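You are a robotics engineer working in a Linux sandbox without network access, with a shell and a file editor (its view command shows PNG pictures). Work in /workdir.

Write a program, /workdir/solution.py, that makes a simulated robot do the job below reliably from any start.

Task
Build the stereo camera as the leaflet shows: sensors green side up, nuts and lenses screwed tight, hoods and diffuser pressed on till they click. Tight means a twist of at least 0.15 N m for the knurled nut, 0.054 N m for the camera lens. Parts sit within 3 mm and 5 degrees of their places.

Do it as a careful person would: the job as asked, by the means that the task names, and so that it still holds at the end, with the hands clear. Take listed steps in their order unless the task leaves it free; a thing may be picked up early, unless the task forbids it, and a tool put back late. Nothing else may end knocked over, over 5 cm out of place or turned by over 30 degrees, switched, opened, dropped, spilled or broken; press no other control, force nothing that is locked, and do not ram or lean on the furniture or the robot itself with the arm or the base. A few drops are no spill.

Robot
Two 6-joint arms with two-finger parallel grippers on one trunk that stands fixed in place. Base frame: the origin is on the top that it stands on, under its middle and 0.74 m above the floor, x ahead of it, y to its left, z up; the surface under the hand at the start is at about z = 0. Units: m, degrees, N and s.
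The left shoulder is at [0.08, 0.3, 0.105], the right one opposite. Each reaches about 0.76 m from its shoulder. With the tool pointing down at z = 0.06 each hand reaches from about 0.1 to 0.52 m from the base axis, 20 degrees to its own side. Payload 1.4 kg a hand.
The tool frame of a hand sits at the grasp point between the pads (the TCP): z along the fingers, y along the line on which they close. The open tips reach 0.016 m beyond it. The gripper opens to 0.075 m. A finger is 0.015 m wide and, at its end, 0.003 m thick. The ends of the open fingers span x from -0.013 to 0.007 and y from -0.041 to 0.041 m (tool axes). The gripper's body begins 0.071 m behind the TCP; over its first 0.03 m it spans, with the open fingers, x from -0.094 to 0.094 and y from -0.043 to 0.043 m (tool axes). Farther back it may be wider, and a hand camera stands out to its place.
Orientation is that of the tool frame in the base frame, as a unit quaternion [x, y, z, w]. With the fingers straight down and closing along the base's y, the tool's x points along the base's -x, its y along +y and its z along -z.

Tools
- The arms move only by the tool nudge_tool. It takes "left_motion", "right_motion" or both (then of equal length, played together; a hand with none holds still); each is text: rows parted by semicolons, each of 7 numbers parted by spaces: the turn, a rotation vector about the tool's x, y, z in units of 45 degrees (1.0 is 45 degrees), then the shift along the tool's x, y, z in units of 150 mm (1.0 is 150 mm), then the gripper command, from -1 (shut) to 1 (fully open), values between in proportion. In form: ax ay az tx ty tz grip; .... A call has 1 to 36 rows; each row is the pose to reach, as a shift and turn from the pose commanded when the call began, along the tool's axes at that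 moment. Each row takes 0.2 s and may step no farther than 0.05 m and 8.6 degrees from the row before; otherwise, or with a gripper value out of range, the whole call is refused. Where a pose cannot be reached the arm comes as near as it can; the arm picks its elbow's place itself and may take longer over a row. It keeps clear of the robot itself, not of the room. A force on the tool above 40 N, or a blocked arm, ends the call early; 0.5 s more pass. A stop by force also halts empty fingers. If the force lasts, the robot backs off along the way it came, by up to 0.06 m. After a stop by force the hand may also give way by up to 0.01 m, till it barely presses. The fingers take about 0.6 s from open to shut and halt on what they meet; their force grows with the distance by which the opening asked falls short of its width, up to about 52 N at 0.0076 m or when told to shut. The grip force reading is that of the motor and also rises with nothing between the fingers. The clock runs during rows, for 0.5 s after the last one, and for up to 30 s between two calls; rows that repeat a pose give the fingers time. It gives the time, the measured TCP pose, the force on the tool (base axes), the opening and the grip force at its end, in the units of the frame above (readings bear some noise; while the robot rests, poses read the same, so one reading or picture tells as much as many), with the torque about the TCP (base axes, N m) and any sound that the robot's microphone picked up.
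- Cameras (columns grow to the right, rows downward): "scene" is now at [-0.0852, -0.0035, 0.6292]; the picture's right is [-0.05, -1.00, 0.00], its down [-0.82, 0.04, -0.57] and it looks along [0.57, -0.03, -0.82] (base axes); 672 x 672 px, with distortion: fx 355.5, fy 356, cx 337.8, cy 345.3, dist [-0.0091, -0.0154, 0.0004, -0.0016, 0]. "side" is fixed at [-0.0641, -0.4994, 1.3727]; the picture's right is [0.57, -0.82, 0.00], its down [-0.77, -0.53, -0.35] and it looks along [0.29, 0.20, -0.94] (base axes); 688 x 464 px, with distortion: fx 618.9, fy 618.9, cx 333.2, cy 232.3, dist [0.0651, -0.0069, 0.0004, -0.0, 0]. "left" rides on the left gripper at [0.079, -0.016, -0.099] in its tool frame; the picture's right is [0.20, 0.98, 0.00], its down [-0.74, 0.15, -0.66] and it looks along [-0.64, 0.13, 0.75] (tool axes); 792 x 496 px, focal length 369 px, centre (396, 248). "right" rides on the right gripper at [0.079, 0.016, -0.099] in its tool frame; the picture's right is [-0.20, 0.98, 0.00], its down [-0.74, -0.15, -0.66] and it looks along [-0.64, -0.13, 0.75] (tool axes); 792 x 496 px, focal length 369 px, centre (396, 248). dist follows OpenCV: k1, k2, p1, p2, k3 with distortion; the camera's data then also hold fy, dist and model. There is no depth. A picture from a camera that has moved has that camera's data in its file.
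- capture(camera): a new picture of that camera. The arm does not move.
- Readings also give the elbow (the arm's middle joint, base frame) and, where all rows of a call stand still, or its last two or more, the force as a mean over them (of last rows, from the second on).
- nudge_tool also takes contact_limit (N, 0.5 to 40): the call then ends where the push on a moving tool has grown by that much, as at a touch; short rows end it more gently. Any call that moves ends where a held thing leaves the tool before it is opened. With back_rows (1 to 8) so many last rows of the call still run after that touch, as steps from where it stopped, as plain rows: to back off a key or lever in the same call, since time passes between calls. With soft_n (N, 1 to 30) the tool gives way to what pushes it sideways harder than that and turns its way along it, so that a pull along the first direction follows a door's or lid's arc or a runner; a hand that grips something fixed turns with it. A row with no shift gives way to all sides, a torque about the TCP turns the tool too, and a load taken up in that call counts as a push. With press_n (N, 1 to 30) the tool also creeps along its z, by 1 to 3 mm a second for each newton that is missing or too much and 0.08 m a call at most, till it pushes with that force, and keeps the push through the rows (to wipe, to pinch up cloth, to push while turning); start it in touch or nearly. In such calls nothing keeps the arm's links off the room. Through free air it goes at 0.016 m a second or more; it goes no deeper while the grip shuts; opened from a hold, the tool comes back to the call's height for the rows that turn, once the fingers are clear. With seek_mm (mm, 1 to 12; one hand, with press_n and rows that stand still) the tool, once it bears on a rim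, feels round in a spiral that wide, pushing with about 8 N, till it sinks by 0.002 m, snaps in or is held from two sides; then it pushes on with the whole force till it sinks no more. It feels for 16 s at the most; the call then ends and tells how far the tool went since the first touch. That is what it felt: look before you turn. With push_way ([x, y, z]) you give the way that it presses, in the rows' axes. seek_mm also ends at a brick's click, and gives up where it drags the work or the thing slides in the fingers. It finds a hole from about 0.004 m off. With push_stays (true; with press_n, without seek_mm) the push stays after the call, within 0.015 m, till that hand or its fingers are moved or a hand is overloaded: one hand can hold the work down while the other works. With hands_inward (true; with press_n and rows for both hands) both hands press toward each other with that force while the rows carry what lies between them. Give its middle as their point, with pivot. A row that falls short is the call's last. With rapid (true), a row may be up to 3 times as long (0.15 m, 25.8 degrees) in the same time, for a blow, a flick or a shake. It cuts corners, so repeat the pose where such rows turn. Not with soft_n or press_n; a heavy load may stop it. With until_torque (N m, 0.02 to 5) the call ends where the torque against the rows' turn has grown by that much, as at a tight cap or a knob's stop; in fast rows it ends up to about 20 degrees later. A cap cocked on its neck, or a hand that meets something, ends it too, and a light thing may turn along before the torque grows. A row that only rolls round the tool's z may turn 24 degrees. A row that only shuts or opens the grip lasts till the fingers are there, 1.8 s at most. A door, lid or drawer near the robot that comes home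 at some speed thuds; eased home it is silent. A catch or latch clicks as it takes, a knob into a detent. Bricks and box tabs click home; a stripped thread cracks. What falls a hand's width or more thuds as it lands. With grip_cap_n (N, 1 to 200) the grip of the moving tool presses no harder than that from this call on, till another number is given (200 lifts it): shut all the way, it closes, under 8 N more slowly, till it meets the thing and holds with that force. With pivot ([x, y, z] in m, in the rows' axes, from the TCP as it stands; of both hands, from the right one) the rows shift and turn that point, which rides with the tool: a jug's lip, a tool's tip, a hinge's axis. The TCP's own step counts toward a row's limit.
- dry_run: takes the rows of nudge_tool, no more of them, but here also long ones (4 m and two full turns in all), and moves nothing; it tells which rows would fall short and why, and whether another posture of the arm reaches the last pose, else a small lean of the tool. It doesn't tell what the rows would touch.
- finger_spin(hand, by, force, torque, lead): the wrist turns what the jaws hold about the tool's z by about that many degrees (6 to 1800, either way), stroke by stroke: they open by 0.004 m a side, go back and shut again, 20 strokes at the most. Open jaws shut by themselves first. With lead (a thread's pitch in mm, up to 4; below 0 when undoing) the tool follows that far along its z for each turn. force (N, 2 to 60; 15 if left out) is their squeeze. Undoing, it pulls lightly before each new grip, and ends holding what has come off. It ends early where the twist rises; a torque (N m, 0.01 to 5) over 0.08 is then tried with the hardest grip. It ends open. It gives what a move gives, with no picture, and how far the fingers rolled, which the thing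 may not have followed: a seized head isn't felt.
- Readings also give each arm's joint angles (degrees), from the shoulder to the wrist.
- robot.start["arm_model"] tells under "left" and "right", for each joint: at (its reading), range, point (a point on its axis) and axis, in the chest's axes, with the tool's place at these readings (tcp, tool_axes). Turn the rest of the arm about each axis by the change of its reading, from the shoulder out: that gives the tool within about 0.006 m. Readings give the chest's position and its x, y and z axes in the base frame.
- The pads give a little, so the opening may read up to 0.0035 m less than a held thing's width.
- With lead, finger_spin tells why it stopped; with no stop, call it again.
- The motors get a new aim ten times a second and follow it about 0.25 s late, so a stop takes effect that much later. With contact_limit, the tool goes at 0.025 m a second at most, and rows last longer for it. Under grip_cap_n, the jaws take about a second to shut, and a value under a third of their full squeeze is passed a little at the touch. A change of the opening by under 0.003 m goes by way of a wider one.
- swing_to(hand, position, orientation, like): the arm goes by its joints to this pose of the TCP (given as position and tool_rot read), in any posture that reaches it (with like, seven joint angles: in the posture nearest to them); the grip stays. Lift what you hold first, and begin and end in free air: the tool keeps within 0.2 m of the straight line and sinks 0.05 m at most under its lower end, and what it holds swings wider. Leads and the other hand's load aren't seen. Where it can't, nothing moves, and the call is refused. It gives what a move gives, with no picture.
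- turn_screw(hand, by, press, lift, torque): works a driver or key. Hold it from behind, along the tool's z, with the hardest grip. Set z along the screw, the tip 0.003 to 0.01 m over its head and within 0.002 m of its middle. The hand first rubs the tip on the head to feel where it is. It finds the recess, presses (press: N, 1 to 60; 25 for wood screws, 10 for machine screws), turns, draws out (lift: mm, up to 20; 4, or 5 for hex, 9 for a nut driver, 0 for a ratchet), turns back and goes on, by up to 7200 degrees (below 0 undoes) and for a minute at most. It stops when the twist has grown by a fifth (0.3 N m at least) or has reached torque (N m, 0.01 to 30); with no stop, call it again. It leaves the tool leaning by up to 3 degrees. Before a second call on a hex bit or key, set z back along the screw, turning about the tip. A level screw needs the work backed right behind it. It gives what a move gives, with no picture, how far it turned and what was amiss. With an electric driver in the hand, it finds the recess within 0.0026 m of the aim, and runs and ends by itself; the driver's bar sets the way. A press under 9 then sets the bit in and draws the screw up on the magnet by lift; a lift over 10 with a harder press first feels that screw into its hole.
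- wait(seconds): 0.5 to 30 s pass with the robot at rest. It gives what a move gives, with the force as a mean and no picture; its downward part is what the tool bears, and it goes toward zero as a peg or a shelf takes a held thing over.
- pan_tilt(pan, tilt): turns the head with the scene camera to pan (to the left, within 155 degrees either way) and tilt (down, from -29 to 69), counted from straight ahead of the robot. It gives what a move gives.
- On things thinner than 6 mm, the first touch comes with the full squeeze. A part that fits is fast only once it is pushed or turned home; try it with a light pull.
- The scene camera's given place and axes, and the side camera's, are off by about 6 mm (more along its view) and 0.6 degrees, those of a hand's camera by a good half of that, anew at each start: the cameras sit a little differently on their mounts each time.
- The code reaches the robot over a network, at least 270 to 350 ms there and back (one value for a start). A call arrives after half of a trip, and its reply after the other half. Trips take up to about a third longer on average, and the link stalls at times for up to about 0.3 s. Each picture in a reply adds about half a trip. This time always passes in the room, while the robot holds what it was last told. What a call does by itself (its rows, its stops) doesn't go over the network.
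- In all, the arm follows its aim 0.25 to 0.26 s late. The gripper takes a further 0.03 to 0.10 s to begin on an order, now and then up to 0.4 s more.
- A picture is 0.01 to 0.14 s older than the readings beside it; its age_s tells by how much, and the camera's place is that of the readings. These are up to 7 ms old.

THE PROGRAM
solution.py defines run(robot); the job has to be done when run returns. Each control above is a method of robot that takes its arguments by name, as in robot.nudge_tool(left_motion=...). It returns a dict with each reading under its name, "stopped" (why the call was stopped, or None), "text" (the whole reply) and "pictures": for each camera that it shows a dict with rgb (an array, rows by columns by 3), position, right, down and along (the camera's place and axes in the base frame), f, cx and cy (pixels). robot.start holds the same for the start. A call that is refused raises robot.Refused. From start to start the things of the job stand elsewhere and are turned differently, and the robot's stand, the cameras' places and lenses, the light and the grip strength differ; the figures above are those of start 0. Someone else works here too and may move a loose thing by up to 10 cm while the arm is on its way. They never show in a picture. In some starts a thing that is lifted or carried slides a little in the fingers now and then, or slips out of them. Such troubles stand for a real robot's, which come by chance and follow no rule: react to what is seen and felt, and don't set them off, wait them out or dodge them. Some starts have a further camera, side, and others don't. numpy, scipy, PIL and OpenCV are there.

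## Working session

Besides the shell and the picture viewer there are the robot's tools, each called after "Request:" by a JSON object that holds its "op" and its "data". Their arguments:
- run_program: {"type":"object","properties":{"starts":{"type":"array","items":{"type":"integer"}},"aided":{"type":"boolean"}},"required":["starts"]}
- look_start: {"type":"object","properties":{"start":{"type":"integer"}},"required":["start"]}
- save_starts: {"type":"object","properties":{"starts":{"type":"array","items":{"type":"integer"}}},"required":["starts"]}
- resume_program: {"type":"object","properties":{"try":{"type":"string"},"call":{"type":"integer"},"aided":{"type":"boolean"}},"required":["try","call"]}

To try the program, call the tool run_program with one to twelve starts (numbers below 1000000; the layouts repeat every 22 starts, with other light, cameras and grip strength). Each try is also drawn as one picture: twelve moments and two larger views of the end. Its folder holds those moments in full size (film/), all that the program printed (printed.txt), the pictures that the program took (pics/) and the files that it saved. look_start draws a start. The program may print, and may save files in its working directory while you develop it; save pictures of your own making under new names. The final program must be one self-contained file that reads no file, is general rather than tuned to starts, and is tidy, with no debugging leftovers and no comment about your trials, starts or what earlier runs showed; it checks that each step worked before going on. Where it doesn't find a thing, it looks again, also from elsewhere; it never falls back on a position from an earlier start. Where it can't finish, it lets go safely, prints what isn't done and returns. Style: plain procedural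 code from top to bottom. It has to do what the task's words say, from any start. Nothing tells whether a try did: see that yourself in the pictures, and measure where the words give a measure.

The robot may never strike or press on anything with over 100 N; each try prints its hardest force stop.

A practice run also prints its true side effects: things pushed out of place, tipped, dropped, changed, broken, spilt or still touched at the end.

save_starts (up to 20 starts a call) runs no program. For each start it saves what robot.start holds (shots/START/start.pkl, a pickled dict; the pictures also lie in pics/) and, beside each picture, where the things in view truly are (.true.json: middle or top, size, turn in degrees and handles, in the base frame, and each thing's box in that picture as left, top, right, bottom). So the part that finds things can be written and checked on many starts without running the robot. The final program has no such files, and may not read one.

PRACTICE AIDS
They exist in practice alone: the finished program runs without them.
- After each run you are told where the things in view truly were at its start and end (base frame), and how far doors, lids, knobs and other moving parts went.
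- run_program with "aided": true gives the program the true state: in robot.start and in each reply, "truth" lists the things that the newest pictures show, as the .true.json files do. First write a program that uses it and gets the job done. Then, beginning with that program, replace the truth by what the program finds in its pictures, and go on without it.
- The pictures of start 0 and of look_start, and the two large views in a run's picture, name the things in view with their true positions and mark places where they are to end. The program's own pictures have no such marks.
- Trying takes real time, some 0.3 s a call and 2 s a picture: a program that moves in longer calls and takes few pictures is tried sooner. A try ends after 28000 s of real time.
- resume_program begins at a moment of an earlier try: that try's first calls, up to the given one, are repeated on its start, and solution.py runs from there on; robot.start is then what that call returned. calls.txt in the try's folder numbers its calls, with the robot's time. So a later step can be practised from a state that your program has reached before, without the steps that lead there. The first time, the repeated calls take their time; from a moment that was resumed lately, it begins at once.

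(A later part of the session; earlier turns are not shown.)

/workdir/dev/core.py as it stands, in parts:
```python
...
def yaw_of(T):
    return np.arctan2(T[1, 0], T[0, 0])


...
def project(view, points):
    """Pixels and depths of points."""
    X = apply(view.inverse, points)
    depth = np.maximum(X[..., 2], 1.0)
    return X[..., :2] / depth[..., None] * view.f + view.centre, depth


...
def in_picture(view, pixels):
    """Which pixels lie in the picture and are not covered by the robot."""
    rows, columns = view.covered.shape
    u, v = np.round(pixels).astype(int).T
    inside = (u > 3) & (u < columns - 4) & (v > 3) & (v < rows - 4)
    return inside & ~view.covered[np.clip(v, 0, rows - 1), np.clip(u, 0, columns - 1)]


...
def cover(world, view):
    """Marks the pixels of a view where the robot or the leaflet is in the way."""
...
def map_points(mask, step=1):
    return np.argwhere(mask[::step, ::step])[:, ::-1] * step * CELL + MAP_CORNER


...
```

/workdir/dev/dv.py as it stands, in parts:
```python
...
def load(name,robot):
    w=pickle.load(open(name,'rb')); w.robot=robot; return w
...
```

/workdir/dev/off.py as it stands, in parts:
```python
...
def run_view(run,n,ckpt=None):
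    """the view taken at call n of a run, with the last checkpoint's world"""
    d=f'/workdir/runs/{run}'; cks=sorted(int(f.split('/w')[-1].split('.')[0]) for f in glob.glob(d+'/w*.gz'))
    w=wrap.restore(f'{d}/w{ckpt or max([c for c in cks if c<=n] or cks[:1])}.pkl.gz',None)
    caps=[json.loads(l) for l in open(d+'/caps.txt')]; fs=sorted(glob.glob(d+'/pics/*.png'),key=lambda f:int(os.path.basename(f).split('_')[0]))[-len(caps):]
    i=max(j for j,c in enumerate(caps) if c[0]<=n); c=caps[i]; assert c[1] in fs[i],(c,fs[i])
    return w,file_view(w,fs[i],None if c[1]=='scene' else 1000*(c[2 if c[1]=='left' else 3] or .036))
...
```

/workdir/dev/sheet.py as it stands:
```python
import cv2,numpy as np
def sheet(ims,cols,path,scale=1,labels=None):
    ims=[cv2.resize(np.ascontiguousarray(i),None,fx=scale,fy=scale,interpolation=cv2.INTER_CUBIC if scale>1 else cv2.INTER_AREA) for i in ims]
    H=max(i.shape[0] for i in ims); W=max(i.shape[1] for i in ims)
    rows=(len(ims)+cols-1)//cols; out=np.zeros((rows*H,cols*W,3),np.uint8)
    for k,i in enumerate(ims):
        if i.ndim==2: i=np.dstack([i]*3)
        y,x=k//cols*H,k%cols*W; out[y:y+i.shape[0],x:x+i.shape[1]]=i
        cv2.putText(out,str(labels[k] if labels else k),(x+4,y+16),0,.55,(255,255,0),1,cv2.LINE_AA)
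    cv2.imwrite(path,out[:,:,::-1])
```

```bash
cd /workdir/dev; cat > t_wall.py <<'E'
from off import *
for s in [0,1,2,4,5,6,7,8,9,10,11,13]:
    run=f'025_start{s}'; n=min(int(f.split('/w')[-1].split('.')[0]) for f in glob.glob(f'../runs/{run}/w*.gz'))
    w,v=run_view(run,n-4,n); wall=w.solids[1][0]; out=-wall[:3]
    # wall tones
    c=wall[3]*out; t=np.cross(UP,out); P=np.array([c+t*a+UP*z for a in np.arange(-900,900,20) for z in (40,80,120,160)])
    cover(w,v); px,d=project(v,P); ok=in_picture(v,px)&(d>100); tn=v.tones[px[ok,1].astype(int),px[ok,0].astype(int)]
    rect=cv2.minAreaRect(np.float32(map_points(w.table)))
    print(s,f'wall yaw {np.arctan2(out[1],out[0])/DEG:.0f} d {wall[3]:.0f} leaflet yaw {(yaw_of(w.leaflet)-np.arctan2(out[1],out[0]))/DEG:.0f} dist {wall[3]-out@w.leaflet[:3,3]:.0f} along {t@(w.leaflet[:3,3]-np.r_[rect[0],0]):.0f} table {rect[1][0]:.0f}x{rect[1][1]:.0f}',np.percentile(tn,[15,50,85],axis=0).T.ravel())
E
python t_wall.py; python - <<'E'
import pickle
out=pickle.load(open('/workdir/runs/021_start13/probe.pkl','rb'))
seen=set()
import re
for qs,t in out:
    k=re.sub(r'[-\d.]+','',t)[-120:]
    if k not in seen: seen.add(k); print(t[:420]); print()
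E
```

```text
0 wall yaw 46 d 640 leaflet yaw -1 dist 220 along 39 table 850x1306 [-0.93 -0.83 -0.8   0.43  0.44  0.46 -0.05 -0.04 -0.03]
1 wall yaw -0 d 787 leaflet yaw 1 dist 245 along -88 table 1300x850 [-0.89 -0.82 -0.77  0.41  0.44  0.47 -0.05 -0.04 -0.02]
2 wall yaw 1 d 791 leaflet yaw 5 dist 237 along 108 table 853x1302 [-0.88 -0.81 -0.78  0.39  0.42  0.46 -0.05 -0.04 -0.03]
4 wall yaw 45 d 641 leaflet yaw 1 dist 236 along -79 table 849x1308 [-0.91 -0.87 -0.84  0.43  0.44  0.45 -0.06 -0.04 -0.03]
5 wall yaw 46 d 644 leaflet yaw -1 dist 238 along -59 table 853x1309 [-0.86 -0.8  -0.78  0.43  0.44  0.44 -0.05 -0.04 -0.03]
6 wall yaw 45 d 635 leaflet yaw 1 dist 234 along -69 table 846x1302 [-0.93 -0.85 -0.24  0.41  0.44  1.29 -0.05 -0.03  0.29]
7 wall yaw 0 d 790 leaflet yaw -1 dist 248 along -55 table 850x1302 [-0.88 -0.83 -0.77  0.44  0.47  0.5  -0.05 -0.03 -0.02]
8 wall yaw 90 d 488 leaflet yaw -1 dist 228 along -34 table 850x1273 [-1.03 -0.88 -0.81  0.41  0.43  0.44 -0.04 -0.03 -0.03]
9 wall yaw 90 d 436 leaflet yaw -14 dist 222 along -129 table 844x1216 [-1.27 -0.82 -0.4   0.47  0.52  1.58 -0.04 -0.02  0.38]
10 wall yaw -0 d 788 leaflet yaw -4 dist 237 along -35 table 1301x851 [-0.85 -0.8  -0.77  0.43  0.46  0.48 -0.05 -0.04 -0.03]
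11 wall yaw 1 d 791 leaflet yaw 1 dist 232 along 81 table 854x1306 [-0.84 -0.75 -0.7   0.42  0.45  0.49 -0.06 -0.04 -0.02]
13 wall yaw -0 d 793 leaflet yaw 1 dist 224 along 35 table 1309x856 [-0.86 -0.76 -0.71  0.43  0.45  0.48 -0.06 -0.04 -0.03]
left hand would fall short: row 25, 26, 27, 28, 29, 30, 31, 32, 33, 34, 35, 36 (row 25: the arm would meet the robot's body; short by 0.015 m and 3.0 degrees; another posture of the arm reaches the last pose)

every row is in reach

left hand would fall short: row 23, 24, 25, 26, 27, 28, 29, 30, 31, 32, 33, 34, 35, 36 (row 23: joint 6 at its end (1 is at the shoulder); short by 0.012 m and 136.0 degrees; another posture of the arm reaches the last pose)

left hand would fall short: row 6, 7, 8, 9, 10, 11, 12, 13, 14, 15, 16, 17, 18, 19, 20, 21, 22, 23, 24, 25, 26, 27, 28, 29, 30, 31, 32, 33, 34, 35, 36 (row 6: the arm would meet the robot's body; short by 0.009 m and 4.0 degrees; no clear posture reaches the last pose from here; it does with the tool turned by [15.0, 2.0, 0.0] degrees about the base axes)

left hand would fall short: row 23, 24, 25, 26, 27, 28, 29, 30, 31, 32, 33, 34, 35, 36 (row 23: the arm would meet the other arm; short by 0.032 m and 4.0 degrees; another posture of the arm reaches the last pose)

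left hand would fall short: row 27, 28, 29, 30, 31, 32, 33, 34, 35, 36 (row 27: joint 4, 6 at its end (1 is at the shoulder); short by 0.005 m and 141.0 degrees; another posture of the arm reaches the last pose)

left hand would fall short: row 5, 6, 7, 8, 9, 10, 11, 12, 13, 14, 15, 16, 17, 18, 19, 20, 21, 22, 23, 24, 25, 26, 27, 28, 29, 30, 31, 32, 33, 34, 35, 36 (row 5: the arm would meet the robot's body; short by 0.01 m and 4.0 degrees; no clear posture reaches the last pose from here)
```

```bash
cd /workdir; wc -l src/*.py dev/*.py; cat src/a_base.py src/b_parts.py
```

```text
   203 src/a_base.py
   104 src/b_parts.py
   205 src/c_edges.py
   103 src/d_motion.py
   125 src/e_views.py
   217 src/f_detect.py
   202 src/g_space.py
   210 src/h_survey.py
   125 src/i_plan.py
   356 src/j_steps.py
    50 dev/ba0.py
     4 dev/build.py
  1850 dev/core.py
    55 dev/dv.py
    17 dev/e1.py
    15 dev/e2.py
    27 dev/e3.py
    39 dev/e4.py
    15 dev/e5.py
   138 dev/fit0.py
    19 dev/gm.py
    30 dev/kin.py
    79 dev/lib0.py
    46 dev/mat.py
    10 dev/montage.py
    59 dev/off.py
     6 dev/sh.py
    10 dev/sheet.py
    21 dev/sv.py
     5 dev/t_all.py
    19 dev/t_body.py
    30 dev/t_det.py
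    13 dev/t_f.py
     6 dev/t_leaf.py
    20 dev/t_lens.py
     9 dev/t_map.py
    13 dev/t_p.py
    14 dev/t_pin.py
     9 dev/t_pl.py
    39 dev/t_plan.py
     4 dev/t_prof.py
    70 dev/t_ref.py
    14 dev/t_stat.py
    10 dev/t_v.py
     9 dev/t_wall.py
    12 dev/t_z.py
    17 dev/tm.py
    17 dev/truth.py
   111 dev/wrap.py
    77 dev/x1.py
    24 dev/x10.py
    16 dev/x11.py
    14 dev/x12.py
     7 dev/x2.py
    20 dev/x3.py
    21 dev/x4.py
    37 dev/x5.py
    32 dev/x6.py
    25 dev/x7.py
    13 dev/x8.py
    21 dev/x9.py
  5088 total
"""Builds the stereo camera from its loose parts with two arms.

Lengths are in mm and angles in radians, except where the robot is spoken to.
Poses are 4 x 4 matrices. A part's frame has its origin in the middle of its
underside, z up and x along its long side.
"""
import math
from contextlib import suppress
from types import SimpleNamespace as Record

import cv2
import numpy as np
from scipy.spatial.transform import Rotation

DEG = np.pi / 180
UP = np.array([0.0, 0, 1])


class Setback(Exception):
    """Something did not go as planned, and the step has to be tried again."""


# ---------------------------------------------------------------- poses

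def pose(x=0.0, y=0.0, z=0.0, yaw=0.0):
    c, s = np.cos(yaw), np.sin(yaw)
    return np.array([[c, -s, 0, x], [s, c, 0, y], [0, 0, 1, z], [0, 0, 0, 1.0]])


def frame(rotation, position):
    T = np.eye(4)
    T[:3, :3], T[:3, 3] = rotation, position
    return T


def inverse(T):
    return frame(T[:3, :3].T, -T[:3, :3].T @ T[:3, 3])


def turn(vector):
    return cv2.Rodrigues(np.array(vector, float))[0]


def about(axis, angle):
    """The rotation about the x, y or z axis (0, 1, 2)."""
    R, i, j = np.eye(3), (axis + 1) % 3, (axis + 2) % 3
    R[i, i] = R[j, j] = math.cos(angle)
    R[j, i] = math.sin(angle)
    R[i, j] = -R[j, i]
    return R


def twist(v):
    """The pose for a shift v[:3] and a rotation vector v[3:]."""
    return frame(turn(v[3:]), v[:3])


def untwist(T):
    return np.r_[T[:3, 3], Rotation.from_matrix(T[:3, :3]).as_rotvec()]


def apply(T, points):
    return np.asarray(points, float) @ T[:3, :3].T + T[:3, 3]


def yaw_of(T):
    return np.arctan2(T[1, 0], T[0, 0])


def wrap(angle, period=2 * np.pi):
    return (angle + period / 2) % period - period / 2


def length(v):
    return np.linalg.norm(v, axis=-1)


def apart(A, B):
    """Distance and angle between two poses."""
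    cosine = (np.sum(A[:3, :3] * B[:3, :3]) - 1) / 2
    return length(A[:3, 3] - B[:3, 3]), np.arccos(np.clip(cosine, -1, 1))


def raised(T, height):
    return pose(z=height) @ T


# ---------------------------------------------------------------- the arms

SIDE = {"left": 1, "right": -1}
DOWN = np.diag([-1.0, 1, -1, 1])
UPPER_ARM, FOREARM, WRIST_DROP = 264.0, np.array([245.0, 0, 60]), 74.0
WRIST_TO_TCP = np.array([44.0, 0, 166.3])
JOINT_RANGE = DEG * np.array([[-145, -85, -64, -176, -86, -116], [145, 115, 83, -3, 86, 116]])
TIP = 15.5  # the fingertips, beyond the TCP
ARM_ERROR = np.r_[np.full(6, 2 * DEG), np.full(4, 0.4 * DEG), 5, 5, 4, np.full(3, 0.6 * DEG)]


def arm_base(hand):
    return np.array([60.0, 300.0 * SIDE[hand], 105.0])


def chain(hand, q):
    """The tool's pose, and a point on and the direction of each joint's axis."""
    yawed = about(2, q[0])
    upper, fore, wrist = (yawed @ about(1, a) for a in np.cumsum(q[1:4]))
    rolled = wrist @ about(0, q[4])
    tool = rolled @ about(2, q[5]) @ DOWN[:3, :3]
    points = np.cumsum([arm_base(hand), 20 * yawed[:, 0], UPPER_ARM * upper[:, 2],
                        fore @ FOREARM, -WRIST_DROP * wrist[:, 2], (0, 0, 0)], axis=0)
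    axes = np.array([(0, 0, 1), *[yawed[:, 1]] * 3, wrist[:, 0], rolled[:, 2]])
    return frame(tool, points[5] + tool @ WRIST_TO_TCP), points, axes


def joints_for(hand, T):
    """Joint angles that put the tool at T; NaN where the arm is too short."""
    d = T[:3, 3] - T[:3, :3] @ WRIST_TO_TCP - arm_base(hand)
    yaw = np.arctan2(d[1], d[0])
    M = about(2, -yaw) @ T[:3, :3] @ DOWN[:3, :3]
    pitch = np.arctan2(M[0, 2], M[2, 2])
    x = np.hypot(d[0], d[1]) - 20 + WRIST_DROP * np.sin(pitch)
    z = d[2] + WRIST_DROP * np.cos(pitch)
    span = np.hypot(x, z)
    cosine = (UPPER_ARM ** 2 + span ** 2 - FOREARM @ FOREARM) / (2 * UPPER_ARM * span)
    if abs(cosine) > 0.995:
        return np.full(6, np.nan)
    upper = np.arctan2(x, z) - np.arccos(cosine)
    fore = np.arctan2(FOREARM[2], FOREARM[0]) - np.arctan2(z - UPPER_ARM * np.cos(upper),
                                                           x - UPPER_ARM * np.sin(upper))
    return np.array([yaw, upper, fore - upper, pitch - fore,
                     -np.arcsin(np.clip(M[1, 2], -1, 1)), np.arctan2(M[1, 0], M[1, 1])])


def slack(q):
    """How far the nearest joint is from the end of its range."""
    return -np.pi if np.isnan(q[0]) else np.minimum(q - JOINT_RANGE[0], JOINT_RANGE[1] - q).min()


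def gravity_load(hand, q):
    """Torque of the arm's weight (N m) on the four joints that bear it."""
    T, points, axes = chain(hand, q)
    middles = np.array([*(points[1:4] + points[2:5]) / 2, points[4],
                        points[4] + T[:3, :3] @ (10, 0, 70)])
    weights = np.triu(np.tile([1.3, 1.0, 0.45, 0.35, 0.7], (4, 1))) * 0.00981
    levers = weights @ middles - weights.sum(1)[:, None] * points[1:5]
    return axes[1:5, 1] * levers[:, 0] - axes[1:5, 0] * levers[:, 1]


def true_chain(arm, q, load):
    """chain() with the arm's errors: joint offsets, sag under load and its base's place."""
    T, points, axes = chain(arm.hand, q + arm.error[:6] + np.r_[0, arm.error[6:10] * load, 0])
    home = pose(*arm_base(arm.hand))
    base = home @ twist(arm.error[10:]) @ inverse(home)
    return base @ T, apply(base, points), axes @ base[:3, :3].T


def true_pose(arm, reading):
    q = joints_for(arm.hand, reading)
    return true_chain(arm, q, gravity_load(arm.hand, q))[0]


def reading_for(arm, T):
    """What the tool reads when it truly is at T."""
    reading = T
    for _ in range(3):
        if np.isnan(joints_for(arm.hand, reading)[0]):
            break
        reading = reading @ inverse(true_pose(arm, reading)) @ T
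    return reading


def joints_at(arm, T):
    """What the joints read when the tool truly is at T."""
    return joints_for(arm.hand, reading_for(arm, T))


def tool_down(x, y, z, yaw, pitch=0.0):
    """Fingers down, leaning forward by pitch; at yaw 0 the hand's camera looks along +x."""
    return pose(x, y, z, yaw) @ twist((0, 0, 0, 0, -pitch, 0)) @ DOWN


def beads(a, b, count, radius):
    return np.c_[np.linspace(a, b, count), np.full(count, radius)]


def arm_balls(hand, q):
    """Balls (x, y, z, radius) round an arm's links, from its foot to its hand's motor."""
    T, points, axes = chain(hand, q)
    forearm = about(2, q[0]) @ about(1, q[1] + q[2])
    return np.vstack([beads(arm_base(hand) - (0, 0, 70), points[1], 2, 48), beads(points[1], points[2], 7, 45)[1:],
                      beads(points[2] + 60 * forearm[:, 2], points[3], 7, 42),
                      beads(points[4] + 45 * axes[4], points[4], 2, 38), (*apply(T, (-44, 0, -120)), 35)])


def robot_balls(hand, q, opening=75):
    """Balls round an arm and its hand."""
    hand_balls = np.array([(86, 0, -106, 30), (35, 0, -115, 22)]
                          + [(x, side * (opening / 2 + y), z, r) for side in (-1, 1)
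                             for x, y, z, r in ((-70, 0, -70, 38), (-20, 0, -65, 38), (-12, 5, -25, 27), (0, 0, 2, 16))])
    return np.vstack([arm_balls(hand, q), np.c_[apply(chain(hand, q)[0], hand_balls[:, :3]), hand_balls[:, 3]]])


MAST = np.vstack([(0, 0, 10, 56), (0, 0, 45, 45), beads((-10, 0, 75), (-150, 0, 540), 20, 27)])


# ---------------------------------------------------------------- the parts

# Colours, as ranges of brightness, redness and greenness (logarithms, against the table's).
ANY = None
COLOURS = {
    "table": [(-0.6, 0.35, -0.06, 0.07, -0.03, 0.03)],
    "steel": [(-0.9, 1.3, 0.17, 0.42, -0.1, 0.0)],
    "mirror": [(-0.9, -0.25, -0.05, 0.3, -0.07, 0.02)],
    "dark": [(-3, -0.8, -0.2, 0.35, -0.14, 0.05), (-0.8, -0.4, 0.12, 0.3, -0.1, 0.0)],
    "hole": [(-3, 0.1, -0.2, 0.6, -0.2, 0.1)],
    "white": [(0.25, 1.3, 0.25, 0.5, -0.07, 0.01)],
    "shade": [(-0.5, 0.7, 0.15, 0.5, -0.07, 0.01)],
    "paper": [(0.1, 0.9, 0.28, 0.45, -0.07, 0.0)],
    "green": [(-1.1, 0.3, -0.25, 0.5, 0.1, 0.7)],
    "teal": [(-0.6, 0.3, -0.85, -0.1, 0.15, 0.55), (0.5, 1.0, 0.0, 0.4, -0.07, 0.2)],
    "blue": [(-1.3, 0.1, -0.8, -0.25, -0.11, 0.02)],
    "glass": [(-1.4, -0.3, -0.6, -0.12, -0.2, -0.07)],
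    "brass": [(-1.3, 0.8, 0.45, 1.9, 0.08, 0.45)],
    "gleam": [(-1.3, 0.8, 0.45, 1.9, 0.08, 0.45), (0.3, 1.3, 0.2, 0.9, -0.07, 0.2)],
    "orange": [(-1.0, 0.3, 1.35, 2.4, 0.0, 0.35)],
    "wood": [(-1.2, 0.4, 0.5, 1.3, -0.05, 0.1)],
}


def box(x, y, z0, z1, half_x, half_y, top, side=None):
    return Record(kind="box", x=x, y=y, z0=z0, z1=z1, a=half_x, b=half_y, top=top, side=side or top)


def rod(x, y, z0, z1, radius, top, side=None):
    return Record(kind="rod", x=x, y=y, z0=z0, z1=z1, a=radius, b=radius, top=top, side=side or top)


def disc(x, z, radius, colour):
    return rod(x, 0, z, z, radius, colour)


def square(z, half, colour):
    return box(0, 0, z, z, half, half, colour)


def kind_of(name, colour, shape, rest=0.0, period=None):
    """rest is the height at which such a part lies ready, period the turn that maps it onto itself."""
    return Record(name=name, colour=colour, shape=shape, rest=rest, period=period,
                  height=max(e.z1 for e in shape), width=2 * max(e.b for e in shape),
                  radius=max(np.hypot(e.a, e.b) if e.kind == "box" else e.a for e in shape))


KINDS = {k.name: k for k in [
    kind_of("back plate", "steel",
            [box(0, 0, 1, 7.4, 125.3, 27.1, "steel"), square(10.2, 17.4, "steel"), square(12.8, 19, "steel"),
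             *[rod(x, 0, 8, 28, 1.4, "steel") for x in (-75, -45, 45, 75)],
             *[rod(x, 0, 8, 54, 2.4, "steel") for x in (-108, 108)]], period=np.pi),
    kind_of("sensor board", "green",
            [box(0, 0, 0.4, 7.6, 19.9, 17.9, "green", ANY), box(0, 0, 8, 8, 5.5, 4.5, ANY),
             disc(-15, 7.7, 1.9, ANY), disc(15, 7.7, 1.9, ANY)], period=np.pi),
    kind_of("light filter", "white",
            [box(0, 0, 0.3, 3.6, 20, 12, "white", ANY), disc(0, 4, 7.9, "teal"),
             disc(-15, 3.8, 1.9, ANY), disc(15, 3.8, 1.9, ANY)], rest=14, period=np.pi),
    kind_of("lens holder", "dark",
            [box(0, 0, 0.3, 3.6, 19.9, 6.9, "dark"), disc(-15, 3.7, 2, "dark"), disc(15, 3.7, 2, "dark"),
             rod(0, 0, 0, 23.9, 10.45, "dark"), disc(0, 24, 6.2, "dark")], period=np.pi),
    kind_of("projector", "blue",
            [box(0, 0, 0.7, 25.9, 17, 17, "blue"), rod(0, 0, 25.9, 44.9, 8.9, ANY),
             disc(0, 46, 7.95, ANY), disc(0, 46, 5, ANY)], period=np.pi / 2),
    kind_of("spacer", "brass", [rod(0, 0, 0, 29, 7.9, "gleam", "brass"), disc(0, 29, 2.8, ANY)]),
    kind_of("front plate", "orange",
            [box(0, 0, 0.1, 4.9, 125.8, 27.8, "orange"), disc(0, 5, 9.9, ANY),
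             *[e for s in (-1, 1) for e in (disc(108 * s, 5, 3, ANY), rod(60 * s, 0, 5, 9, 17.95, "orange"),
                                            disc(60 * s, 9.1, 15.3, ANY))]], rest=14, period=np.pi),
    kind_of("nut", "steel", [rod(0, 0, 5.1, 15, 12, "steel", "mirror"), disc(0, 15, 2.65, "hole")]),
    kind_of("lens", "dark", [rod(0, 0, 13.9, 32.6, 13.5, "dark"), rod(0, 0, 10.2, 13.9, 13.6, ANY),
                             rod(0, 0, 6, 10, 12.2, "dark"), rod(0, 0, 0, 6, 6, ANY), disc(0, 33, 10.1, "glass")]),
    kind_of("hood", "dark", [rod(0, 0, 0.2, 36, 21.45, "dark"), disc(0, 36, 18, ANY)]),
    kind_of("diffuser", "white", [rod(0, 0, 0, 12.2, 12.1, "white", "shade")]),
]}


def step_of(name, places, home, entry, tip, holds, fix=None, stop=0.0, lead=2.5, tight=None, squeeze=None):
    """places: along the back plate; home, entry: the height of the part's underside when it is home and when
    it first meets the work; tip: the fingertips' height on the part; holds: (yaw, width); stop: how far above
    home it stops by itself; lead: how far it must sink to be on its way; tight: N m as read at the wrist."""
    return Record(kind=KINDS[name], places=places, home=home, entry=entry, tip=tip, holds=holds,
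                  fix=fix, stop=stop, lead=lead, tight=tight, squeeze=squeeze)


STEPS = [
    step_of("sensor board", (-60, 60), 8, 28, 1.5, [(0, 36), (90, 40)]),
    step_of("light filter", (-60, 60), 16, 28, 0.8, [(0, 24), (90, 40)]),
    step_of("lens holder", (-60, 60), 20, 28, 10, [(0, 21), (45, 21), (90, 21), (135, 21)]),
    step_of("projector", (0,), 8, 12, 12, [(0, 34)], lead=2),
    step_of("spacer", (-108, 108), 8, 54, 12, [(0, 16)]),
    step_of("front plate", (0,), 37, 54, -3, [(0, 55.6)]),
    step_of("nut", (-108, 108), 42, 54, 6, [(0, 24)], "screw", stop=5.6, tight=0.26, squeeze=40),
    step_of("lens", (-60, 60), 37.7, 44, 17, [(0, 28)], "screw", stop=3.2, lead=1.5, tight=0.15, squeeze=25),
    step_of("hood", (-60, 60), 42, 71, 14, [(0, 42.8)], "click", stop=2),
    step_of("diffuser", (0,), 46, 54, 3, [(0, 24.2)], "click", stop=2),
]
ARM_FEET = [box(60, y, 0, 8, 37, 101, ANY) for y in (-300, 300)]


def shifted(shape, x, z):
    return [Record(**{**vars(e), "x": e.x + x, "z0": e.z0 + z, "z1": e.z1 + z}) for e in shape]
```

```bash
cd /workdir; cat src/c_edges.py src/d_motion.py
```

```text
# ---------------------------------------------------------------- fitting shapes to pictures

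# The outline of the finger on the +y side, in tool axes, counted from its pad.
FINGER = np.array([(6.41, 23.47, -50.25), (6.52, 7.54, -12.58), (6.35, 2.7, 15.07),
                   (5.04, 0.3, 15.51), (-6.63, -0.33, 12.81), (-49.33, 2.16, -35.04)])


def project(view, points):
    """Pixels and depths of points."""
    X = apply(view.inverse, points)
    depth = np.maximum(X[..., 2], 1.0)
    return X[..., :2] / depth[..., None] * view.f + view.centre, depth


def place_camera(view, T):
    view.pose, view.inverse = T, inverse(T)


def on_level(view, pixels, z):
    """Where the rays through pixels meet the height z."""
    rays = (np.asarray(pixels, float) - view.centre) / view.f
    rays = np.concatenate([rays, np.ones_like(rays[..., :1])], -1) @ view.pose[:3, :3].T
    eye = view.pose[:3, 3]
    return eye + rays * ((z - eye[2]) / np.minimum(rays[..., 2:], -1e-3))


def segment(a, b, step):
    a, b = np.array(a, float), np.array(b, float)
    count = max(3, int(length(b - a) / step))
    along = (np.arange(count)[:, None] + 0.5) / count
    return np.hstack([a + along * (b - a), np.tile((b - a) / length(b - a), (count, 1))])


def outline(shape, eye, step):
    """Points on a shape's edges and contours as seen from eye, each with its tangent."""
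    out = []
    for e in shape:
        levels = {e.z0, e.z1}
        if e.kind == "box":
            corners = [(e.x + i * e.a, e.y + j * e.b) for i, j in ((-1, -1), (1, -1), (1, 1), (-1, 1))]
            out += [segment((*corners[i - 1], z), (*corners[i], z), step) for i in range(4) for z in levels]
            uprights = corners
        else:
            angles = np.linspace(0, 2 * np.pi, max(10, int(2 * np.pi * e.a / step)), endpoint=False)
            c, s, o = np.cos(angles), np.sin(angles), 0 * angles
            if e.a > 2.6 or e.z0 == e.z1:
                out += [np.c_[e.x + e.a * c, e.y + e.a * s, o + z, -s, c, o] for z in levels]
            toward = np.arctan2(eye[1] - e.y, eye[0] - e.x)
            aside = np.arccos(min(1, e.a / np.hypot(eye[0] - e.x, eye[1] - e.y)))
            uprights = [(e.x + e.a * np.cos(a), e.y + e.a * np.sin(a)) for a in (toward - aside, toward + aside)]
        if e.z1 - e.z0 > 7:
            out += [segment((*p, e.z0), (*p, e.z1), step) for p in uprights]
    return np.vstack(out)


def hidden(shape, eye, points, grow=-0.15):
    """Which points lie behind the solids of a shape."""
    out = np.zeros(len(points), bool)
    d = eye - points + 1e-9
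    for e in shape:
        if e.z0 == e.z1:
            continue
        offset = points[:, :2] - (e.x, e.y)
        spans = [((e.z0 - grow - points[:, 2]) / d[:, 2], (e.z1 + grow - points[:, 2]) / d[:, 2])]
        if e.kind == "box":
            spans += [((-h - grow - offset[:, i]) / d[:, i], (h + grow - offset[:, i]) / d[:, i])
                      for i, h in enumerate((e.a, e.b))]
        else:
            A, B = (d[:, :2] ** 2).sum(1), (offset * d[:, :2]).sum(1)
            root = np.sqrt(np.maximum(B * B - A * ((offset ** 2).sum(1) - (e.a + grow) ** 2), 0))
            spans.append(((-B - root) / A, (-B + root) / A))
        spans = np.sort(spans, axis=1)
        out |= np.minimum(spans[:, 1].min(0), 1) > np.maximum(spans[:, 0].max(0), 0)
    return out


def in_picture(view, pixels):
    """Which pixels lie in the picture and are not covered by the robot."""
    rows, columns = view.covered.shape
    u, v = np.round(pixels).astype(int).T
    inside = (u > 3) & (u < columns - 4) & (v > 3) & (v < rows - 4)
    return inside & ~view.covered[np.clip(v, 0, rows - 1), np.clip(u, 0, columns - 1)]


def with_normals(view, T, edges):
    pixels = project(view, apply(T, edges[:, :3]))[0]
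    tangents = project(view, apply(T, edges[:, :3] + 0.1 * edges[:, 3:]))[0] - pixels
    return edges[:, :3], pixels, tangents[:, ::-1] * (-1, 1) / (length(tangents)[:, None] + 1e-9)


def visible_edges(view, shape, T, others=(), spacing=4.0):
    """The visible edge points of a shape at T: in its own frame, as pixels, and their normals."""
    eye = view.pose[:3, 3]
    own_eye = apply(inverse(T), eye)
    edges = outline(shape, own_eye, spacing * max(project(view, T[:3, 3])[1], 120) / view.f)
    pixels, depth = project(view, apply(T, edges[:, :3]))
    edges = edges[in_picture(view, pixels) & (depth > 30)]
    edges = edges[~hidden(shape, own_eye, edges[:, :3])]
    for other, U in others:
        edges = edges[~hidden(other, apply(inverse(U), eye), apply(inverse(U) @ T, edges[:, :3]))]
    return with_normals(view, T, edges)


def nearest_edges(view, pixels, normals, reach):
    """For each pixel: how far along its normal the picture has an edge, and how clear it is."""
    steps = np.arange(-reach - 1.5, reach + 1.6, 0.5)
    profile = 0
    for aside in (-1.2, 0, 1.2):
        at = ((pixels + aside * normals[:, ::-1] * (-1, 1))[:, None]
              + steps[:, None] * normals[:, None]).astype(np.float32)
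        profile = profile + cv2.remap(view.smooth, at, None, cv2.INTER_LINEAR,
                                      borderMode=cv2.BORDER_REPLICATE) / 3
    slope, steps = length(profile[:, 2:] - profile[:, :-2]), steps[2:-2]
    before, here, after = slope[:, :-2], slope[:, 1:-1], slope[:, 2:]
    merit = ((here >= before) & (here > after)) * np.minimum(here, 20) * np.exp(-(steps / reach) ** 2)
    best = np.arange(len(pixels)), merit.argmax(1)
    a, b, c = before[best], here[best], after[best]
    found = merit[best] > 0
    return (found * (steps[best[1]] + 0.25 * (a - c) / np.minimum(a - 2 * b + c, -1e-6)),
            found * np.clip((b - 2) / 6, 0, 1))


def pixel_slopes(view, T, points):
    """How the pixels of points change with a twist of their frame T (N x 2 x 6)."""
    X = apply(view.inverse @ T, points)
    J = np.zeros((len(X), 2, 3))
    J[:, 0, 0] = J[:, 1, 1] = view.f / X[:, 2]
    J[:, :, 2] = -view.f * X[:, :2] / X[:, 2:] ** 2
    J = J @ (view.inverse @ T)[:3, :3]
    return np.concatenate([J, np.cross(points[:, None], J)], axis=2)


def best_shift(view, pixels, normals, reach):
    """The shift within reach that lays most of the edge points on edges of the picture."""
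    corner = np.floor(pixels.min(0)).astype(int) - reach - 2
    size = np.ceil(pixels.max(0)).astype(int) + reach + 3 - corner
    patch = cv2.warpAffine(view.smooth, np.float32([[1, 0, -corner[0]], [0, 1, -corner[1]]]),
                           tuple(size), borderMode=cv2.BORDER_REPLICATE)
    gx, gy = cv2.Sobel(patch, -1, 1, 0) / 8, cv2.Sobel(patch, -1, 0, 1) / 8
    xx, xy, yy = (gx * gx).sum(2), (gx * gy).sum(2), (gy * gy).sum(2)
    bins = np.round(np.arctan2(normals[:, 1], normals[:, 0]) / np.pi * 8).astype(int) % 8
    score = np.zeros((2 * reach + 1, 2 * reach + 1), np.float32)
    for k in set(bins):
        c, s = np.cos(k * np.pi / 8), np.sin(k * np.pi / 8)
        across = c * c * xx + 2 * c * s * xy + s * s * yy
        strength = np.clip(np.sqrt(np.maximum(2 * across - xx - yy, 0)) / 7, 0, 1).astype(np.float32)
        strength = cv2.GaussianBlur(strength, (0, 0), 1.2)
        for u, v in np.round(pixels[bins == k]).astype(int) - corner - reach:
            score += strength[v:v + 2 * reach + 1, u:u + 2 * reach + 1]
    v, u = np.unravel_index(score.argmax(), score.shape)
    return np.array([u - reach, v - reach]), score.max() / len(pixels)


def fit_edges(view, edges_at, T, sigma, search=0, reaches=(4, 3, 2, 2, 1.5)):
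    """Moves T, by about sigma in its own axes, till the edges_at(T) lie on the picture's.

    Returns the pose, the share of the edges that was found, and the pose's covariance.
    """
    prior, start = np.diag(1 / np.square(sigma)), T
    support, covariance = 0.0, np.diag(np.square(sigma))
    for reach in ([None] if search else []) + list(reaches):
        points, pixels, normals = edges_at(T)
        if len(points) < 12:
            return start, 0.0, covariance
        if reach is None:
            offsets, clear = normals @ best_shift(view, pixels, normals, search)[0], np.ones(len(points))
        else:
            offsets, clear = nearest_edges(view, pixels, normals, reach)
        J = np.einsum("ni,nij->nj", normals, pixel_slopes(view, T, points))
        step, drift = np.zeros(6), untwist(inverse(start) @ T)
        for _ in range(4):
            weights = clear / (1 + ((offsets - J @ step) / (0.35 * (reach or 99))) ** 2)
            weights = weights * 6 * min(1, 40 / len(points))
            covariance = np.linalg.inv(J.T @ (J * weights[:, None]) + prior)
            step = covariance @ (J.T @ (weights * offsets) - prior @ drift)
        T = T @ twist(step)
        support = np.mean((np.abs(offsets - J @ step) < 1.0) & (clear > 0.25))
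    return T, support, covariance


def fit_shape(view, shape, T, sigma, others=(), **options):
    return fit_edges(view, lambda U: visible_edges(view, shape, U, others), T, sigma, **options)


def finger_points(opening, side):
    return (FINGER + (0, opening / 2, 0)) * (1, side, 1)


def finger_edges(view, opening, T):
    lines = [finger_points(opening, side) for side in (-1, 1)]
    edges = np.vstack([segment(a, b, 1.2) for line in lines for a, b in zip(line, line[1:])])
    return with_normals(view, T, edges[edges[:, 2] > -25])


def gripper_mask(view, tool, opening):
    """The pixels that a hand's own gripper covers in its camera."""
    mask = np.zeros(view.smooth.shape[:2], np.uint8)
    body = [(x, y, z) for x in (-45, 0) for y in (-50, 50) for z in (-85, -68)]
    for points in (*(np.vstack([finger_points(opening, side), [(x, side * (opening / 2 + 27), -64) for x in (-50, 7)]])
                     for side in (-1, 1)), body):
        corners = project(view, apply(tool, points))[0]
        cv2.fillConvexPoly(mask, cv2.convexHull(np.round(corners).astype(np.int32)), 1)
    return cv2.dilate(mask, np.ones((7, 7), np.uint8)) > 0


# ---------------------------------------------------------------- moving

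def note(world, reply):
    """Keeps the readings of a reply."""
    for hand, arm in world.arms.items():
        arm.reading = frame(Rotation.from_quat(reply[hand + "_tool_rot"]).as_matrix(),
                            1000 * np.array(reply[hand + "_position"]))
        arm.opening = 1000 * reply[hand + "_opening"]
        arm.force = np.array(reply[hand + "_ft_force"])
        arm.torque = np.array(reply[hand + "_wrist_torque"])
    world.clicks += "snap" in str(reply.get("heard"))
    return reply


def tool_pose(arm):
    return true_pose(arm, arm.reading)


def straight(A, B, step=40.0, angle=7.5 * DEG):
    """Poses on the straight way from A to B, without A."""
    distance, turned = apart(A, B)
    count = max(1, int(np.ceil(max(distance / step, turned / angle))))
    rotation = untwist(inverse(A) @ B)[3:]
    return [frame(A[:3, :3] @ turn(rotation * t), A[:3, 3] + t * (B[:3, 3] - A[:3, 3]))
            for t in np.arange(1, count + 1) / count]


def motion(arm, commands):
    """The robot's rows for commanded poses."""
    rows, last = [], np.zeros(3)
    for T in commands:
        shift, rotation = np.split(untwist(inverse(arm.command) @ T), 2)
        last = rotation if length(rotation - last) < np.pi else rotation * (1 - 2 * np.pi / length(rotation))
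        rows.append(" ".join(f"{v:.6f}" for v in (*last / (45 * DEG), *shift / 150, arm.grip)))
    return {arm.hand + "_motion": "; ".join(rows)}


def admitted(world, arm, commands):
    """Whether the robot says that it keeps clear of itself at these poses."""
    some = np.unique(np.linspace(len(commands) - 1, 0, 36).round().astype(int))
    return "would meet" not in world.robot.dry_run(**motion(arm, [commands[k] for k in some]))["text"]


def play(world, arm, commands, opening=None, step=40.0, **options):
    """Moves the tool through commanded poses, by at most step a row. False if it was stopped."""
    if opening is not None:
        arm.grip = np.clip(opening / 37.5 - 1, -1, 1)
    angle = (22 if options.get("rapid") else 8) * DEG
    poses = [T for A, B in zip([arm.command, *commands], commands) for T in straight(A, B, step, angle)]
    for first in range(0, len(poses), 36):
        reply = note(world, world.robot.nudge_tool(**motion(arm, poses[first:first + 36]), **options))
        stopped = bool(reply["stopped"]) or any("out of reach" in key for key in reply)
        arm.command = arm.reading if stopped else poses[first:first + 36][-1]
        if arm.load and (arm.opening < arm.load.width - 6 or "left the tool" in str(reply["stopped"])):
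            arm.load = None
            play(world, arm, [arm.command] * 3)
            raise Setback("the part left the fingers")
        if stopped:
            return False
    return True


def follow(world, arm, poses, **options):
    """Moves the tool through true poses."""
    if not play(world, arm, [reading_for(arm, T) for T in poses], **options):
        raise Setback("the arm was stopped on its way")


def settle(world, arm, goal, within=0.6, tries=3):
    """Shakes off the joints' friction till the fingertips stand over where they do at the goal."""
    command, wanted = arm.command, reading_for(arm, goal)
    for attempt in range(tries):
        if length((apply(arm.reading, (0, 0, TIP)) - apply(wanted, (0, 0, TIP)))[:2]) < within:
            break
        lack = untwist(inverse(arm.reading) @ wanted) * (1 + 0.4 * attempt)
        play(world, arm, [command @ twist(lack)] * 2 + [command])


def set_opening(world, arm, opening, **options):
    play(world, arm, [arm.command], opening, **options)


def take_aim(world, arm):
    """Makes the present pose the commanded one."""
    arm.command = arm.reading
    note(world, world.robot.swing_to(hand=arm.hand, position=list(arm.command[:3, 3] / 1000),
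                                     orientation=list(Rotation.from_matrix(arm.command[:3, :3]).as_quat())))


def leaned(hand, T, angle):
    """T leaned forward about the TCP, away from the arm's base."""
    out = (T[:3, 3] - T[:3, :3] @ WRIST_TO_TCP - arm_base(hand))[:2]
    return frame(turn(angle * np.r_[out[1], -out[0], 0] / length(out)) @ T[:3, :3], T[:3, 3])


def within_reach(arm, T):
    """T, leaned forward as little as lets the arm get there; None if that does not help."""
    for angle in np.arange(0, 36, 3) * DEG:
        if slack(joints_at(arm, leaned(arm.hand, T, angle))) > 0:
            return leaned(arm.hand, T, angle)
    return None
```

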